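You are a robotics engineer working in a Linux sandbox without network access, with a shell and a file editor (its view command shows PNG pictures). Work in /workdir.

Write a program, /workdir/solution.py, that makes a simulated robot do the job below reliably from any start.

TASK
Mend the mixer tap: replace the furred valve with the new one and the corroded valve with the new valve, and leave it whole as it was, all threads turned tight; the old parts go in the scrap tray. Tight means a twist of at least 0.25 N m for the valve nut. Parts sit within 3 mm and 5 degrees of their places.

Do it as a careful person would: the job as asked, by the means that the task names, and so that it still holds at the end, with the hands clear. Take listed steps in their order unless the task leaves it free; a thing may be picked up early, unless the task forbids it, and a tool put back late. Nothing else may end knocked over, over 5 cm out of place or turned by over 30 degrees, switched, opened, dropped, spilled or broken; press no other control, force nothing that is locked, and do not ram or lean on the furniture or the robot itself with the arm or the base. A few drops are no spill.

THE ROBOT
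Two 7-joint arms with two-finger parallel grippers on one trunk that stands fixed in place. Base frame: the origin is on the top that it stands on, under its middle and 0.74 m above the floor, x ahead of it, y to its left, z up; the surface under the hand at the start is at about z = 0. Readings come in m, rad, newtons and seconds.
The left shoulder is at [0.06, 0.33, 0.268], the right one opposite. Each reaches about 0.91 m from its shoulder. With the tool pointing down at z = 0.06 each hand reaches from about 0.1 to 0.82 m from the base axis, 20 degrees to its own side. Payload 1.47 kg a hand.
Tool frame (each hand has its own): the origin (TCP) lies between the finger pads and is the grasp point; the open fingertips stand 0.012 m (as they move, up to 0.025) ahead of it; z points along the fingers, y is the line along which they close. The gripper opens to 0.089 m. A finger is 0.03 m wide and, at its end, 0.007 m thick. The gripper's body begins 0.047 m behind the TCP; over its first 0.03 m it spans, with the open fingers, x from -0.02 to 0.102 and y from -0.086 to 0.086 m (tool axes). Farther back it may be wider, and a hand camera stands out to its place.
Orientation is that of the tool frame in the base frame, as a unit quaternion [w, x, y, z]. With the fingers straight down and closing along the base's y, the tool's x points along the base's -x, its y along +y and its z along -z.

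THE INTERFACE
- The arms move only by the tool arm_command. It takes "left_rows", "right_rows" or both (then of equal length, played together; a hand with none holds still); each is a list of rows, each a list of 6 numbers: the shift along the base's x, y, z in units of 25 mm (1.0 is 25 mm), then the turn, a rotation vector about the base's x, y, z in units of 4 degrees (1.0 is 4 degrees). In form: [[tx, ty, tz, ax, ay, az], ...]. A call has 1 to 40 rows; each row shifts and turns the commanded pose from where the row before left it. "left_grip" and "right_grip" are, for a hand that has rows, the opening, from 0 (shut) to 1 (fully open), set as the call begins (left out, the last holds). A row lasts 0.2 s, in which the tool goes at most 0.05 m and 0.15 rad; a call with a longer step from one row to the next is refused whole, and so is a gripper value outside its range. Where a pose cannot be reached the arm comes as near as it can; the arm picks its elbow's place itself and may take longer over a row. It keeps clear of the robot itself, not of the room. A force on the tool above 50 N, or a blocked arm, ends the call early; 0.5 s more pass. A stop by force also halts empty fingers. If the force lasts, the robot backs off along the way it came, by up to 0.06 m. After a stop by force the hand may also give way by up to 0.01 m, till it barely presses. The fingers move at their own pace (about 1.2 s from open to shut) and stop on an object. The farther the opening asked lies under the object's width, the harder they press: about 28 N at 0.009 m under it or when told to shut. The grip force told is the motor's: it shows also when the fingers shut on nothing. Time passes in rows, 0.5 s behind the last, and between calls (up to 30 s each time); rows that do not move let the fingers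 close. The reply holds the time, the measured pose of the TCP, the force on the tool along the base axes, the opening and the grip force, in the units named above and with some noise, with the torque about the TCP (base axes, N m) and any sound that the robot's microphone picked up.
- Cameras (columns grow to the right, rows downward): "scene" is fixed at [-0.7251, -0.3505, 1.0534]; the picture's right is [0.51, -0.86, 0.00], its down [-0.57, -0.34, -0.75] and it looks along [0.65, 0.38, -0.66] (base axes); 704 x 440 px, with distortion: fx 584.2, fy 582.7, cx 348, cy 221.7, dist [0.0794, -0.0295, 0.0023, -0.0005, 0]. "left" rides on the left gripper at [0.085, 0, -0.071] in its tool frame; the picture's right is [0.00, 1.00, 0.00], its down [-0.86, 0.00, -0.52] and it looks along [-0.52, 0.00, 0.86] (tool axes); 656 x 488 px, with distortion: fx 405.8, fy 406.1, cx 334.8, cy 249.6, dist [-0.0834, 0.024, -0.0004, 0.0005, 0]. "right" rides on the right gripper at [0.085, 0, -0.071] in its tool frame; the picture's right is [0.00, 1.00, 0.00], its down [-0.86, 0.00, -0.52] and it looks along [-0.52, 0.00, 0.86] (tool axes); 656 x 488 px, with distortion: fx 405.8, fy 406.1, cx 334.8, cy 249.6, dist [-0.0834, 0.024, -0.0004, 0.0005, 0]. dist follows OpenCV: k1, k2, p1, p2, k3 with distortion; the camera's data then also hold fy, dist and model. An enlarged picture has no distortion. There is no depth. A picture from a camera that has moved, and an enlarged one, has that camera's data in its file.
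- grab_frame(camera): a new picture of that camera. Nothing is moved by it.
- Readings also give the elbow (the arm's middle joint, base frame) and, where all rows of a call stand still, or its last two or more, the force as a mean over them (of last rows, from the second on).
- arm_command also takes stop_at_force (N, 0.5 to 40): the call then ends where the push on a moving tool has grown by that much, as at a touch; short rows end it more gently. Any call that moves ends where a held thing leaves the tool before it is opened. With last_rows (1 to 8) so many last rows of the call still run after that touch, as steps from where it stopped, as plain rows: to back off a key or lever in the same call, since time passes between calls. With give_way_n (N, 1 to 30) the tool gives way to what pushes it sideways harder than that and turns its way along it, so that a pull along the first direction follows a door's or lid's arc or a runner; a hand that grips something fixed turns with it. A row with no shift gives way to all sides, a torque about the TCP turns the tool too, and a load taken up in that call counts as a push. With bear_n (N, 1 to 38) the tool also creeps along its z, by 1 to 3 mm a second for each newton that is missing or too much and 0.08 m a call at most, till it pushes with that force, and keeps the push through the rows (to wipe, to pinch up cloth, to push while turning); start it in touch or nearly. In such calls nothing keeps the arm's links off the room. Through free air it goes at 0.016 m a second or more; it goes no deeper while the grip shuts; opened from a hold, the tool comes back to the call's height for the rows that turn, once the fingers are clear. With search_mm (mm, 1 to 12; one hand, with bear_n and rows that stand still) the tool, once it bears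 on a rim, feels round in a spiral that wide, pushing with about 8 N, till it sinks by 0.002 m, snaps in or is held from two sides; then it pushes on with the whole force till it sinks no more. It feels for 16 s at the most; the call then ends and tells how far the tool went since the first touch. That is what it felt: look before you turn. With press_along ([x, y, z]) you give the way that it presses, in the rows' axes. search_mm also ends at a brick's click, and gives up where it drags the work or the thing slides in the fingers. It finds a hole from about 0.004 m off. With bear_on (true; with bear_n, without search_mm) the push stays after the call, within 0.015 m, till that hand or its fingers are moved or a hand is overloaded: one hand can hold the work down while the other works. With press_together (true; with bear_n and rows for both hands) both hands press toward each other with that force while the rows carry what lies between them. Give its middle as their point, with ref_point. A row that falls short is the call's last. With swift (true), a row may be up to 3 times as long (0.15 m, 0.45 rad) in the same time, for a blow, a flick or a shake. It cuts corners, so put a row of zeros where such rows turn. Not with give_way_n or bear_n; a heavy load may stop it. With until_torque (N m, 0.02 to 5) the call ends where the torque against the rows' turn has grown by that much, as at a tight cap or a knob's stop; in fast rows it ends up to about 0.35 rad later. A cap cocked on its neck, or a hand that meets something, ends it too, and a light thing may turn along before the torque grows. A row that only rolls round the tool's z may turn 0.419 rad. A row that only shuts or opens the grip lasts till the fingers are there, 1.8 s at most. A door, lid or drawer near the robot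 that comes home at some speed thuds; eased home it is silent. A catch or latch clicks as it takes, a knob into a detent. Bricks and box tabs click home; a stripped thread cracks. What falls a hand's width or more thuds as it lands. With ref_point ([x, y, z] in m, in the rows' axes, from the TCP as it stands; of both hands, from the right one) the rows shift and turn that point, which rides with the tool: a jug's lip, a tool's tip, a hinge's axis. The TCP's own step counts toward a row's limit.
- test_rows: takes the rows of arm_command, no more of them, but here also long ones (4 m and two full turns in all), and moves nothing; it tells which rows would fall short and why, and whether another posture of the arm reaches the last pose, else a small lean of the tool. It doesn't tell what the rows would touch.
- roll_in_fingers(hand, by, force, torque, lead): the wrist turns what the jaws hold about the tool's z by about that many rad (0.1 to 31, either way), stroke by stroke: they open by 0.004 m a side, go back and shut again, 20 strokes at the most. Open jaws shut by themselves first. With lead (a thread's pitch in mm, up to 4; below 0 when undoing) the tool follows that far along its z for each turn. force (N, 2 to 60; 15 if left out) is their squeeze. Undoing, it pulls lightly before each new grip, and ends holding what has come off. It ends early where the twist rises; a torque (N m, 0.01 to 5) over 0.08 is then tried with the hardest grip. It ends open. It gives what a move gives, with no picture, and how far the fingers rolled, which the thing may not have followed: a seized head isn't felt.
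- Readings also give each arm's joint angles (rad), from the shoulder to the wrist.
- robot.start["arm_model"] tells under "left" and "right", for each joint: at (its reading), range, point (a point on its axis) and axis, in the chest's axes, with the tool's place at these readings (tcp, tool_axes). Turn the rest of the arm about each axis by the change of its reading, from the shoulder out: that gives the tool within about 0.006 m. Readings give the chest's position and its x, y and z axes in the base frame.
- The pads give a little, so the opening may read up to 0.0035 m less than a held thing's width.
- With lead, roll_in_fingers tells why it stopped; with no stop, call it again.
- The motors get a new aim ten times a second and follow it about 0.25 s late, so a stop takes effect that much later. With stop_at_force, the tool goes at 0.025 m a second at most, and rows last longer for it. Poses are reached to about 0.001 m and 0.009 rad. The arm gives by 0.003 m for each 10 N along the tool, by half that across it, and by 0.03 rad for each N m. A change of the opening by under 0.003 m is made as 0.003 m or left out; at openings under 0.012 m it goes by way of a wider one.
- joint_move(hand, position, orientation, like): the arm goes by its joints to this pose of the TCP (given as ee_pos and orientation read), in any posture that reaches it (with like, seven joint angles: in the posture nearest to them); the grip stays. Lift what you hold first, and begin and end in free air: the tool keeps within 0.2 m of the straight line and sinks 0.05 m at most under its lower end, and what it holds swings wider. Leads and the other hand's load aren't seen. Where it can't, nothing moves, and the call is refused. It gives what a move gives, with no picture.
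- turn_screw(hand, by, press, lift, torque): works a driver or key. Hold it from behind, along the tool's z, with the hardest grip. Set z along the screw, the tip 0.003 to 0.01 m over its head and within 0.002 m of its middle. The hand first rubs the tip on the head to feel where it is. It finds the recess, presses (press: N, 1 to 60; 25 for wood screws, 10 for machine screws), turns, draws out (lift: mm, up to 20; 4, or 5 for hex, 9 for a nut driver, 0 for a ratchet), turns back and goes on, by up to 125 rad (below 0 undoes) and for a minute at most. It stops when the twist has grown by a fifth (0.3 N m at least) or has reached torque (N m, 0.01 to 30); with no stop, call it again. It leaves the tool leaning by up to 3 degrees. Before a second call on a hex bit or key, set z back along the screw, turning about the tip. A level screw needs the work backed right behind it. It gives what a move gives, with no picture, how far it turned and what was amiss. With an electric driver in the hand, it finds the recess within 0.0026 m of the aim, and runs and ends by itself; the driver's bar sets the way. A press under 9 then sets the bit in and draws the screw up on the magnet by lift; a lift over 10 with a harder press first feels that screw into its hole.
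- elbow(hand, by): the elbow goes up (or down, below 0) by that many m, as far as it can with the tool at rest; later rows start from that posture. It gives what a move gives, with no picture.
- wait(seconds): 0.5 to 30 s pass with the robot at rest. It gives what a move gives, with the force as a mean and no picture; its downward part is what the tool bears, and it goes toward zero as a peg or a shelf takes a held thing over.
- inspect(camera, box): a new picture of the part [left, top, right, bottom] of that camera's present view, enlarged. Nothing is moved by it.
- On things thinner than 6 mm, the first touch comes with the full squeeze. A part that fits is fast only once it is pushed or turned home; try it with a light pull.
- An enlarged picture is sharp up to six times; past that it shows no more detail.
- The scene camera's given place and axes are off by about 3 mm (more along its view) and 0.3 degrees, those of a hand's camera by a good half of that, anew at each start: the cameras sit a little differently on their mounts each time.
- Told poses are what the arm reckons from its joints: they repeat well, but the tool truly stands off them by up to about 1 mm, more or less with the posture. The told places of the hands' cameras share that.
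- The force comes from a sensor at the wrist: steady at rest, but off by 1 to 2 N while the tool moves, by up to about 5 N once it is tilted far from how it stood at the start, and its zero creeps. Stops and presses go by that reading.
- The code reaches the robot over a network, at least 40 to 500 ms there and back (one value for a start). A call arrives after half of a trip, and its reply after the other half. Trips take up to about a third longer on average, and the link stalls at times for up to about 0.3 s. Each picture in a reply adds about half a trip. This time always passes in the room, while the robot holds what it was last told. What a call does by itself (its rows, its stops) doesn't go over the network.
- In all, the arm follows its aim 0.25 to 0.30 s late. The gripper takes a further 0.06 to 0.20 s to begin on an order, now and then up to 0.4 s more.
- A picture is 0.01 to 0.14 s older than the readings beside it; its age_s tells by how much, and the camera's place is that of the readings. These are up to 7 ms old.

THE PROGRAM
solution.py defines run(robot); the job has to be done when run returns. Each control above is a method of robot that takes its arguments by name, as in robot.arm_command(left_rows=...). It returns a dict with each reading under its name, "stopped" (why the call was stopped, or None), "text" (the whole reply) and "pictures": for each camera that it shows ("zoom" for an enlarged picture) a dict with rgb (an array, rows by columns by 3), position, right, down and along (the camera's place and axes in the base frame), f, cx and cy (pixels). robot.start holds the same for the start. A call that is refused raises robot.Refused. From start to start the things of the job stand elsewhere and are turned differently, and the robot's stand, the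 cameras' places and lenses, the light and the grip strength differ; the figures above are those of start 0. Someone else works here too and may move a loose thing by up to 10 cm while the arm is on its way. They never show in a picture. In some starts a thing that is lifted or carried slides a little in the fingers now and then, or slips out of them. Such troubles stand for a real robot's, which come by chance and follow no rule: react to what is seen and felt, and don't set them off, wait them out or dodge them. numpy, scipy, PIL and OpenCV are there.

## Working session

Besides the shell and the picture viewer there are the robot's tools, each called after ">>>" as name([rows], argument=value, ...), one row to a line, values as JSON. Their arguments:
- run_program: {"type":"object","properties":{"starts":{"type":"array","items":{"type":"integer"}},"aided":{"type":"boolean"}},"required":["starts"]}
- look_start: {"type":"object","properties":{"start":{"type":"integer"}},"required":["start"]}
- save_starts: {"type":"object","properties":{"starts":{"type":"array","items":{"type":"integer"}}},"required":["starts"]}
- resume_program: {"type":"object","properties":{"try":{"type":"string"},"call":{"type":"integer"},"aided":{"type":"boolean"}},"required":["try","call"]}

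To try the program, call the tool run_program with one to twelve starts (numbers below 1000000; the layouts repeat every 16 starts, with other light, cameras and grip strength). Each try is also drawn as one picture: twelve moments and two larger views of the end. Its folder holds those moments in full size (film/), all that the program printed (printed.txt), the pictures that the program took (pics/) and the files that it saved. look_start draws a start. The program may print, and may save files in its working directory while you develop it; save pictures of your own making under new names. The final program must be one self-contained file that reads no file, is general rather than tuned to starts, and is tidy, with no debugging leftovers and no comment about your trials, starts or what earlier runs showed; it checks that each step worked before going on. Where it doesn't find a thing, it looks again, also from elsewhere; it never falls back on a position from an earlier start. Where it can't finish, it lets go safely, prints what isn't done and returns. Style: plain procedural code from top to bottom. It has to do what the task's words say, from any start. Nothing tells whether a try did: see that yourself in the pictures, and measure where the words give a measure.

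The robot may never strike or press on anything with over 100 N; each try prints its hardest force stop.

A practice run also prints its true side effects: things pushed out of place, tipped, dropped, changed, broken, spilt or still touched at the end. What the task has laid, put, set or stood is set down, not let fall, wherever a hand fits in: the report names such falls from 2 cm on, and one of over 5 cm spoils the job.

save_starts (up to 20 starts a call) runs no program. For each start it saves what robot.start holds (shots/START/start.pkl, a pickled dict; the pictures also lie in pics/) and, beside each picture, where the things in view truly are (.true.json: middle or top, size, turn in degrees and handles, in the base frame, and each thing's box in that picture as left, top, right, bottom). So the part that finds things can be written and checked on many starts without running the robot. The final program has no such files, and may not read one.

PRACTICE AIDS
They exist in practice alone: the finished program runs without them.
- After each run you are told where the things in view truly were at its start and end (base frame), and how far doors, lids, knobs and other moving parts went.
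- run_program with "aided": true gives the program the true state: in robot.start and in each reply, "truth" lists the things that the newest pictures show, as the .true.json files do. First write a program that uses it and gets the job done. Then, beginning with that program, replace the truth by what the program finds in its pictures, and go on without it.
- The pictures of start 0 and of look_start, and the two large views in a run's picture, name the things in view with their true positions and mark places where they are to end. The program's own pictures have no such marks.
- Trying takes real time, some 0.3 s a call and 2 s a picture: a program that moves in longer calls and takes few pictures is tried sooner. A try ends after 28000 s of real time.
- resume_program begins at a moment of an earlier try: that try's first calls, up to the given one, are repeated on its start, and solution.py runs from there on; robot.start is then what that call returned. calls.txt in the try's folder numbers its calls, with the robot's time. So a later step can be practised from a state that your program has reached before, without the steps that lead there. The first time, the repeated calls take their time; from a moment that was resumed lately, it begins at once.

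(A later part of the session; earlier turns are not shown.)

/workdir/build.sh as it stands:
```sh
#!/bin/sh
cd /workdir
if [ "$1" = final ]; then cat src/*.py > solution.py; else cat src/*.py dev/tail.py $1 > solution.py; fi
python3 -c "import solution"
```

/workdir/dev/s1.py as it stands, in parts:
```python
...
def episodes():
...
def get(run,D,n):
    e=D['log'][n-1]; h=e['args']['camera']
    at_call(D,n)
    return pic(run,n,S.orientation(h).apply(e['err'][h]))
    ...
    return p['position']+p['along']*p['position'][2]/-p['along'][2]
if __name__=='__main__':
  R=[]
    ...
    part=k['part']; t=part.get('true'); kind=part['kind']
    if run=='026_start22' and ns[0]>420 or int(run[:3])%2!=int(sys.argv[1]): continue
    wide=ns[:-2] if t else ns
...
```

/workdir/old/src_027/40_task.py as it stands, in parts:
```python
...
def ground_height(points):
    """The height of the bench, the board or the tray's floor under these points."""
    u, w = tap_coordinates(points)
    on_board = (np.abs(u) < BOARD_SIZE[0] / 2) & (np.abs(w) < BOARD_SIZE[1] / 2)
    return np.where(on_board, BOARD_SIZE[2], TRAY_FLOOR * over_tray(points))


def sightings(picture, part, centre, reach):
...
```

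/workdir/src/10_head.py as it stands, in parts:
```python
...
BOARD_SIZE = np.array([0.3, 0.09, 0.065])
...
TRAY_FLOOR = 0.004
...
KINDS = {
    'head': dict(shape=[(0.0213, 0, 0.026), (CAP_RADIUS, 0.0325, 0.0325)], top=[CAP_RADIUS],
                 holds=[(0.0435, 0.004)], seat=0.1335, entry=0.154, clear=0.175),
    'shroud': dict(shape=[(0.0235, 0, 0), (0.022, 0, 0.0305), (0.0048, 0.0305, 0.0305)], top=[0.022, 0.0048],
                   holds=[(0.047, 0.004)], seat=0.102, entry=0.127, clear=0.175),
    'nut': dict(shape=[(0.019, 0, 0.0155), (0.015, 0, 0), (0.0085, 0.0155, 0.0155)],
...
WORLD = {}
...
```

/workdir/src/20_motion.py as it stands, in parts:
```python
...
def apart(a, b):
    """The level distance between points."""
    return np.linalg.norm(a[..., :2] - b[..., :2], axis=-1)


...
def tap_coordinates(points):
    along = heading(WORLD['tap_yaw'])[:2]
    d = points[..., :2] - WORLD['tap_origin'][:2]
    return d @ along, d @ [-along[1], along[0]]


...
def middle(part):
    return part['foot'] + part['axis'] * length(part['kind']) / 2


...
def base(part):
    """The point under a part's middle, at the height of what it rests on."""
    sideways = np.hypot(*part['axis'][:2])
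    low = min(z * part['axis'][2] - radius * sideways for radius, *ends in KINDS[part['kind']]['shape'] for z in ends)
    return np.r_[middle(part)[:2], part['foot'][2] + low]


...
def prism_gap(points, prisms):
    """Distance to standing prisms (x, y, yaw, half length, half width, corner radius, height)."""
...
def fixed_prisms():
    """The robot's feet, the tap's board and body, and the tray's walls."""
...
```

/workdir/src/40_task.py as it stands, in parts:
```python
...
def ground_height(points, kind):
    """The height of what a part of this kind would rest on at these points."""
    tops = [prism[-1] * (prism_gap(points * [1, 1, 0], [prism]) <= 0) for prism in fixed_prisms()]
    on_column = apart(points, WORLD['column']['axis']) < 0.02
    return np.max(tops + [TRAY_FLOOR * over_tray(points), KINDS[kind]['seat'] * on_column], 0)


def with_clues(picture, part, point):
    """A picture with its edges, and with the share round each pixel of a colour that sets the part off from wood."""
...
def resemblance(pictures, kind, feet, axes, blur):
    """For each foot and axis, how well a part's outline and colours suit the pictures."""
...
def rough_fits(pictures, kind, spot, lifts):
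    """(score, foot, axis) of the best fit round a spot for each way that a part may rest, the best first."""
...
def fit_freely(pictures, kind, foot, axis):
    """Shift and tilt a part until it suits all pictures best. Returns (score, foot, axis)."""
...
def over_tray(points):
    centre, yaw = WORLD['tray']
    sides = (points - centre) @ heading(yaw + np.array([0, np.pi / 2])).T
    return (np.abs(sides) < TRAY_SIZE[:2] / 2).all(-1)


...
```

View /tmp/m.png

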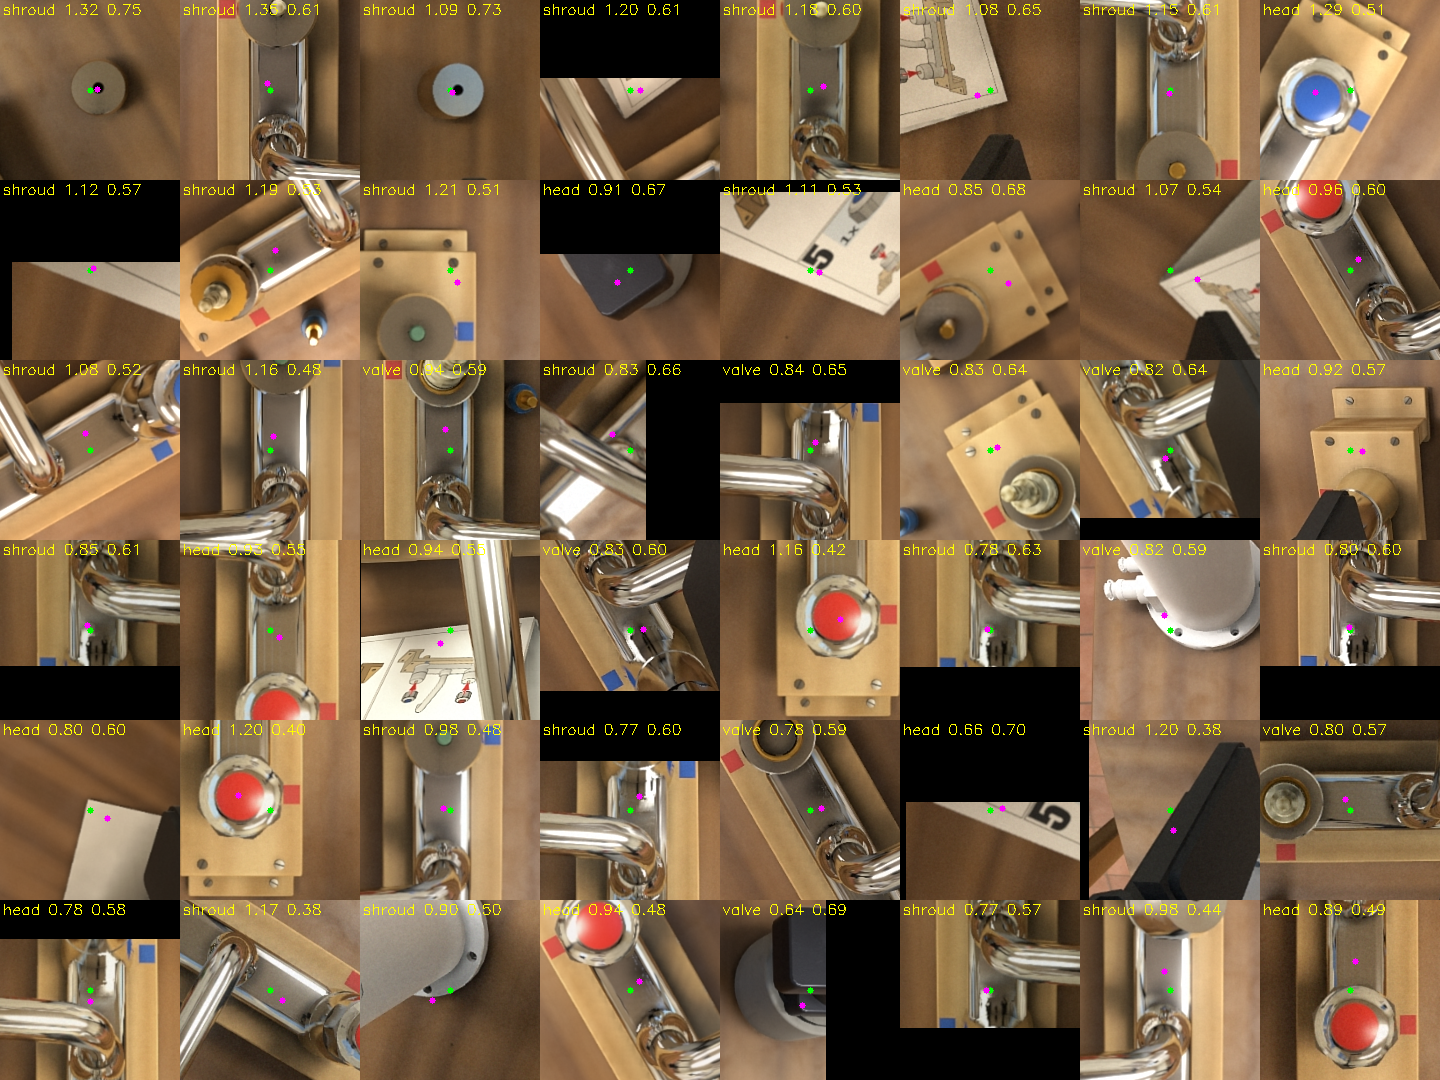

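```bash
cd /workdir && python3 - <<'EOF'
s=open('src/40_task.py').read()
s=s.replace("""    tops = [prism[-1] * (prism_gap(points * [1, 1, 0], [prism]) <= 0) for prism in fixed_prisms()]
    on_column = apart(points, WORLD['column']['axis']) < 0.02
    return np.max(tops + [TRAY_FLOOR * over_tray(points), KINDS[kind]['seat'] * on_column], 0)
""","""    u, w = tap_coordinates(points)
    on_board = (np.abs(u) < BOARD_SIZE[0] / 2) & (np.abs(w) < BOARD_SIZE[1] / 2)
    on_column = apart(points, WORLD['column']['axis']) < 0.02
    return np.select([on_column, on_board, over_tray(points)], [KINDS[kind]['seat'], BOARD_SIZE[2], TRAY_FLOOR])
""")
open('src/40_task.py','w').write(s)
EOF
./build.sh final; cd dev; cat > s4.py <<'EOF'
from s1 import *
def identify(ps,part,spot):
    kind=part['kind']; cs=[S.with_clues(p,part,spot) for p in ps]
    fits=[S.fit_freely(cs,kind,f,a) for _,f,a in S.rough_fits(cs,kind,spot,[0,0.016,0.032] if S.apart(spot,S.WORLD['column']['axis'])<0.02 else [0,0.016])[:4]]
    s,f,a=max(fits,key=lambda f:f[0]); q=dict(part,foot=f,axis=a)
    each=[S.resemblance([c],kind,f[None],a[None],'fine')[0] for c in cs]
    return s,q,S.base(q)[2]-S.ground_height(S.base(q),kind),each
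if __name__=='__main__':
  rng=np.random.default_rng(0); OUT=[]
  for i,(run,D,k,ns) in enumerate(episodes()):
    part=k['part']; t=part.get('true'); kind=part['kind']
    if not t or 'ruled' in t or run=='026_start22' and ns[0]>420 or i%2!=int(sys.argv[1]) or t['centre'][2]>0.2 or len(ns)<4: continue
    ps=[get(run,D,n) for n in ns[-3:]]; tru=np.array(t['centre']); core=part['foot']+S.CORE*part['axis']
    spot=core+rng.normal(0,0.003,3) if tru[2]<0.1 else S.WORLD['column']['axis']+[0,0,0.13]
    t0=time.time(); s,q,h,each=identify(ps,part,spot); t0=time.time()-t0
    line='%s %s t%d z%.2f: %.2f%s err %.1f tilt %.0f dax %.0f h %.0f'%(run[1:].replace('_start','_'),part['name'],t['tilt'],tru[2],s,np.round(each,1),1000*np.linalg.norm(S.middle(q)-tru),np.degrees(np.arccos(q['axis'][2])),np.degrees(np.arccos(np.clip(q['axis']@part['axis'],-1,1))),1000*h)
    for other in (dict(kind='head',name='hot head',colour=part.get('colour','red')),dict(kind='shroud',name='s'),dict(kind='nut',name='n'),dict(kind='valve',name='old')):
        if other['kind']!=kind:
            s,q,h,each=identify(ps,other,spot); line+=' | %s %.2f h%.0f'%(other['kind'][0],s,1000*h)
    print(line,'%.0fs'%t0,flush=True)
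EOF
export OMP_NUM_THREADS=1 OPENBLAS_NUM_THREADS=1; (timeout 570 python3 s4.py 0 > /tmp/a0 2>&1 &  timeout 570 python3 s4.py 1 > /tmp/a1 2>&1; wait); cat /tmp/a0 /tmp/a1 | sort -k3,4 | sed 's/  */ /g'
```

```text
26_19 hot head t0 z0.02: 0.95[0.9 1. 1. ] err 2.4 tilt 9 dax 9 h -4 | s 0.56 h-18 | n 0.00 h0 | v 0.37 h-0 2s
26_48 hot head t0 z0.02: 0.90[0.9 0.8 1. ] err 2.3 tilt 9 dax 9 h -5 | s 0.51 h-8 | n 0.01 h-4 | v 0.39 h1 2s
27_28 hot head t0 z0.02: 1.02[0.9 1.1 1.1] err 2.5 tilt 8 dax 8 h -2 | s 0.55 h-14 | n 0.00 h0 | v 0.39 h-1 2s
27_40 hot head t0 z0.02: 1.00[0.9 0.9 1.2] err 4.1 tilt 10 dax 2 h -1 | s 0.60 h-14 | n 0.11 h-8 | v 0.35 h1 2s
27_40 hot head t0 z0.02: 1.00[1. 0.9 1.1] err 4.0 tilt 10 dax 10 h -3 | s 0.57 h-7 | n 0.16 h-3 | v 0.33 h-3 2s
27_23 hot head t153 z0.02: 0.67[0.6 0.6 0.8] err 8.9 tilt 172 dax 26 h 4 | s 0.56 h-1 | n 0.03 h-0 | v 0.25 h13 2s
26_22 hot head t180 z0.02: 0.69[0.7 0.6 0.7] err 1.2 tilt 176 dax 4 h -0 | s 0.53 h-2 | n 0.21 h-5 | v 0.29 h-2 2s
26_22 hot head t180 z0.02: 0.71[0.8 0.7 0.7] err 1.6 tilt 177 dax 3 h -0 | s 0.61 h-3 | n 0.21 h-4 | v 0.30 h16 2s
26_22 hot head t90 z0.02: 0.65[0.6 0.8 0.6] err 1.1 tilt 89 dax 0 h -0 | s 0.43 h-10 | n 0.02 h-9 | v 0.39 h15 2s
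26_22 hot head t90 z0.02: 0.72[1. 0.7 0.5] err 1.4 tilt 88 dax 0 h 1 | s 0.50 h-10 | n 0.01 h-0 | v 0.32 h18 2s
26_22 hot head t90 z0.02: 0.76[0.7 0.8 0.7] err 3.8 tilt 96 dax 0 h -4 | s 0.48 h-13 | n 0.08 h-9 | v 0.36 h19 2s
27_53 cold head t90 z0.02: 0.54[0.5 0.5 0.6] err 1.7 tilt 89 dax 0 h 1 | s 0.37 h6 | n 0.01 h-1 | v 0.43 h21 2s
26_17 hot nut t0 z0.01: 1.29[1.2 1.3 1.4] err 2.7 tilt 1 dax 1 h -2 | h 0.35 h-4 | s 0.32 h-4 | v 0.22 h5 2s
27_20 cold nut t0 z0.01: 1.29[1.1 1.3 1.4] err 1.5 tilt 5 dax 5 h -2 | h 0.05 h1 | s 0.03 h-2 | v 0.03 h1 2s
27_20 cold nut t0 z0.01: 1.30[1.2 1.4 1.3] err 0.6 tilt 0 dax 0 h 0 | h 0.03 h-1 | s 0.03 h2 | v 0.02 h-2 2s
27_20 hot nut t0 z0.01: 1.09[0.9 1.3 1.1] err 1.6 tilt 1 dax 1 h 1 | h 0.13 h19 | s 0.10 h13 | v 0.07 h-0 2s
27_30 hot nut t0 z0.01: 1.18[1. 1.4 1.1] err 1.5 tilt 2 dax 2 h 0 | h 0.00 h0 | s 0.00 h0 | v 0.00 h26 2s
27_40 hot nut t0 z0.01: 1.28[1.2 1.3 1.3] err 1.7 tilt 1 dax 1 h 1 | h 0.29 h-9 | s 0.25 h-10 | v 0.25 h5 2s
27_53 hot nut t0 z0.01: 1.24[1.2 1.3 1.2] err 1.7 tilt 1 dax 1 h 1 | h 0.02 h0 | s 0.02 h2 | v 0.01 h0 2s
26_17 hot shroud t0 z0.01: 0.93[0.9 1. 0.9] err 3.1 tilt 4 dax 4 h 1 | h 1.03 h0 | n 0.01 h-1 | v 0.26 h18 2s
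26_22 hot shroud t0 z0.01: 0.89[0.8 0.8 1.1] err 1.5 tilt 3 dax 3 h -1 | h 1.00 h-1 | n 0.02 h-2 | v 0.28 h2 2s
26_48 hot shroud t0 z0.01: 0.92[0.8 0.9 1. ] err 1.4 tilt 1 dax 1 h 0 | h 1.14 h-0 | n 0.14 h-5 | v 0.27 h0 2s
27_20 cold shroud t0 z0.01: 0.94[0.9 1. 0.9] err 0.8 tilt 4 dax 4 h -2 | h 1.14 h-2 | n 0.18 h-4 | v 0.26 h14 2s
27_28 hot shroud t0 z0.01: 0.98[1. 1. 0.9] err 1.7 tilt 173 dax 173 h -1 | h 1.07 h-0 | n 0.02 h-1 | v 0.45 h-10 2s
27_20 hot shroud t180 z0.01: 0.77[0.8 0.8 0.7] err 1.7 tilt 179 dax 1 h -0 | h 0.73 h-1 | n 0.01 h19 | v 0.28 h-4 2s
26_17 hot shroud t31 z0.14: 0.81[0.7 0.7 1. ] err 3.2 tilt 31 dax 1 h 12 | h 0.65 h-15 | n 0.34 h-12 | v 0.40 h3 3s
27_40 cold shroud t31 z0.14: 0.91[0.9 0.9 0.9] err 1.3 tilt 32 dax 0 h 9 | h 0.66 h-17 | n 0.16 h13 | v 0.33 h12 2s
27_53 cold shroud t31 z0.14: 0.95[0.8 1. 1.1] err 1.7 tilt 32 dax 0 h 9 | h 0.42 h-9 | n 0.23 h36 | v 0.30 h20 2s
26_17 hot valve t0 z0.03: 0.78[0.7 0.9 0.7] err 4.0 tilt 1 dax 1 h -4 | h 0.37 h-23 | s 0.37 h-4 | n 0.01 h32 2s
26_17 new valve t0 z0.03: 0.72[0.6 0.8 0.8] err 1.3 tilt 0 dax 0 h 1 | h 0.31 h-8 | s 0.38 h-3 | n 0.22 h18 2s
26_22 new valve t0 z0.03: 0.78[0.7 0.9 0.7] err 1.4 tilt 0 dax 0 h -1 | h 0.38 h-6 | s 0.35 h-8 | n 0.25 h11 2s
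26_43 hot valve t0 z0.04: 0.72[0.5 0.8 0.9] err 1.3 tilt 0 dax 0 h -1 | h 0.58 h-11 | s 0.34 h1 | n 0.00 h0 2s
26_48 hot valve t0 z0.04: 0.75[0.7 0.8 0.7] err 1.1 tilt 0 dax 0 h 0 | h 0.52 h12 | s 0.38 h-0 | n 0.00 h0 2s
26_43 hot valve t13 z0.14: 0.40[0.3 0.5 0.4] err 17.6 tilt 11 dax 9 h -5 | h 0.31 h86 | s 0.53 h-9 | n 0.26 h-17 3s
26_17 hot valve t23 z0.14: 0.46[0.6 0.5 0.3] err 12.4 tilt 26 dax 5 h 0 | h 0.46 h-56 | s 0.48 h-8 | n 0.37 h-16 3s
26_48 new valve t90 z0.01: 0.52[0.4 0.5 0.6] err 2.9 tilt 87 dax 0 h -0 | h 0.39 h-13 | s 0.36 h-13 | n 0.38 h-6 2s
26_48 new valve t90 z0.01: 0.52[0.7 0.6 0.2] err 3.6 tilt 92 dax 4 h -2 | h 0.39 h-8 | s 0.48 h-7 | n 0.25 h15 2s
26_48 new valve t90 z0.01: 0.58[0.5 0.6 0.7] err 2.4 tilt 89 dax 0 h 1 | h 0.38 h-17 | s 0.30 h-11 | n 0.28 h-1 2s
27_28 new valve t90 z0.01: 0.59[0.5 0.6 0.7] err 1.7 tilt 90 dax 0 h 1 | h 0.41 h-16 | s 0.31 h-14 | n 0.25 h-7 2s
27_28 new valve t90 z0.01: 0.75[0.8 0.8 0.6] err 2.5 tilt 90 dax 1 h 2 | h 0.42 h-12 | s 0.35 h-6 | n 0.31 h-1 2s
27_30 new valve t90 z0.01: 0.45[0.5 0.1 0.8] err 2.4 tilt 104 dax 1 h -1 | h 0.33 h-2 | s 0.27 h4 | n 0.41 h12 2s
27_40 hot valve t90 z0.01: 0.67[0.7 0.6 0.6] err 1.3 tilt 89 dax 0 h 1 | h 0.32 h-4 | s 0.28 h-13 | n 0.00 h0 2s
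27_53 new valve t90 z0.01: 0.67[0.6 0.8 0.6] err 3.1 tilt 92 dax 0 h 3 | h 0.41 h-8 | s 0.36 h-3 | n 0.34 h-5 2s
```

```bash
cd /workdir && grep -h "FIT" runs/02[67]*/printed.txt | grep -v ", 0)$" | grep -v "truth None" | sed 's/   FIT //; s/truth (//' | awk '!seen[substr($0,1,22)]++' | cut -c1-130 | head -50; echo; grep -h "FIT" runs/02[4-7]*/printed.txt | grep ", 0)$" | sed 's/.*FIT \(hot \|cold \)\?//' | awk '{k=$1; for(i=1;i<=NF;i++) if($i=="score") s=$(i+1); print k, s}' | sort -k1,1 -k2,2n | awk '{a[$1]=a[$1]" "$2; n[$1]++} END{for(k in a) print k, n[k], substr(a[k],1,130)}'
```

```text
hot valve [ 0.2112 -0.1005  0.134 ] score 0.90 'furred valve', [0.211, -0.101, 0.135], 23)
hot shroud [ 0.1974 -0.1101  0.1378] score 0.52 'tap shroud', [0.196, -0.112, 0.136], 31)
hot head [0.3008 0.0872 0.0167] score 0.67 'hot tap head', [0.301, 0.088, 0.016], 180)
hot head [0.3029 0.0908 0.0167] score 0.92 'hot tap head', [0.301, 0.088, 0.016], 180)
hot head [0.3193 0.1428 0.0231] score 0.62 'hot tap head', [0.318, 0.14, 0.022], 90)
hot head [0.3202 0.1472 0.0194] score 0.74 'hot tap head', [0.318, 0.14, 0.022], 90)
hot head [0.3195 0.1498 0.0188] score 0.60 'hot tap head', [0.318, 0.14, 0.022], 90)
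hot head [0.3199 0.1455 0.0212] score 0.73 'hot tap head', [0.318, 0.14, 0.022], 90)
hot head [0.3201 0.1446 0.0212] score 0.71 'hot tap head', [0.318, 0.14, 0.022], 90)
hot head [0.3196 0.1463 0.0211] score 0.73 'hot tap head', [0.318, 0.14, 0.022], 90)
hot head [0.3195 0.1442 0.0221] score 0.74 'hot tap head', [0.318, 0.14, 0.022], 90)
hot head [0.3196 0.1444 0.0223] score 0.72 'hot tap head', [0.318, 0.14, 0.022], 90)
hot head [0.3196 0.1454 0.0212] score 0.68 'hot tap head', [0.318, 0.14, 0.022], 90)
hot head [0.3197 0.146  0.021 ] score 0.73 'hot tap head', [0.318, 0.14, 0.022], 90)
hot head [0.3197 0.1459 0.0207] score 0.69 'hot tap head', [0.318, 0.14, 0.022], 90)
hot valve [ 0.2502 -0.008   0.1355] score 0.73 'furred valve', [0.25, -0.007, 0.135], 13)
new valve [0.5067 0.2992 0.0124] score 0.73 'new valve', [0.505, 0.301, 0.012], 90)
new valve [0.4189 0.2196 0.0136] score 0.75 'new valve', [0.417, 0.218, 0.012], 90)
hot shroud [0.36   0.2336 0.0155] score 0.65 'tap shroud', [0.361, 0.234, 0.015], 180)
hot shroud [0.3508 0.2704 0.0235] score 0.68 'tap shroud', [0.349, 0.27, 0.024], 90)
new valve [0.1219 0.1482 0.0127] score 0.73 'new valve', [0.121, 0.148, 0.012], 90)
new valve [0.68   0.1408 0.0136] score 0.83 'new valve', [0.681, 0.141, 0.012], 90)
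new valve [ 0.6001 -0.0009  0.012 ] score 0.75 'new valve', [0.599, 0.0, 0.012], 90)
hot valve [0.0544 0.0663 0.0131] score 0.74 'furred valve', [0.047, 0.07, 0.012], 90)
hot valve [0.0466 0.0701 0.0131] score 0.60 'furred valve', [0.047, 0.07, 0.012], 90)
hot valve [0.0538 0.0665 0.0131] score 0.75 'furred valve', [0.047, 0.07, 0.012], 90)
cold shroud [ 0.2457 -0.1932  0.1369] score 0.82 'tap shroud', [0.246, -0.193, 0.136], 31)
new valve [ 0.0519 -0.062   0.0147] score 0.66 'new valve', [0.049, -0.062, 0.012], 90)
new valve [0.2643 0.1228 0.012 ] score 0.80 'new valve', [0.264, 0.124, 0.012], 90)
new valve [0.2645 0.1226 0.012 ] score 0.82 'new valve', [0.264, 0.124, 0.012], 90)
cold shroud [ 0.5972 -0.0906  0.1364] score 0.87 'tap shroud', [0.596, -0.088, 0.136], 31)
cold head [0.304  0.2226 0.022 ] score 0.59 'cold tap head', [0.3, 0.224, 0.022], 90)

shroud 49  0.14 0.14 0.14 0.14 0.14 0.14 0.14 0.15 0.15 0.15 0.15 0.15 0.16 0.16 0.38 0.42 0.44 0.44 0.50 0.56 0.56 0.57 0.60 0.62 0.65 0.66
nut 40  0.17 0.38 0.52 0.54 0.63 0.84 0.93 0.98 1.00 1.00 1.02 1.02 1.02 1.03 1.03 1.08 1.09 1.09 1.10 1.11 1.11 1.11 1.12 1.12 1.13 1.13
new 64  0.09 0.20 0.22 0.23 0.24 0.27 0.32 0.34 0.38 0.43 0.74 0.76 0.76 0.77 0.77 0.78 0.78 0.78 0.79 0.79 0.79 0.79 0.80 0.80 0.80 0.81
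old 4  0.74 0.75 0.80 0.81
valve 23  0.40 0.45 0.45 0.46 0.51 0.52 0.52 0.54 0.56 0.59 0.62 0.64 0.66 0.66 0.67 0.69 0.70 0.71 0.74 0.74 0.75 0.82 0.99
head 210  0.49 0.51 0.54 0.61 0.64 0.66 0.66 0.67 0.67 0.67 0.67 0.68 0.68 0.68 0.68 0.69 0.69 0.69 0.69 0.69 0.69 0.70 0.70 0.70 0.70 0.71
```

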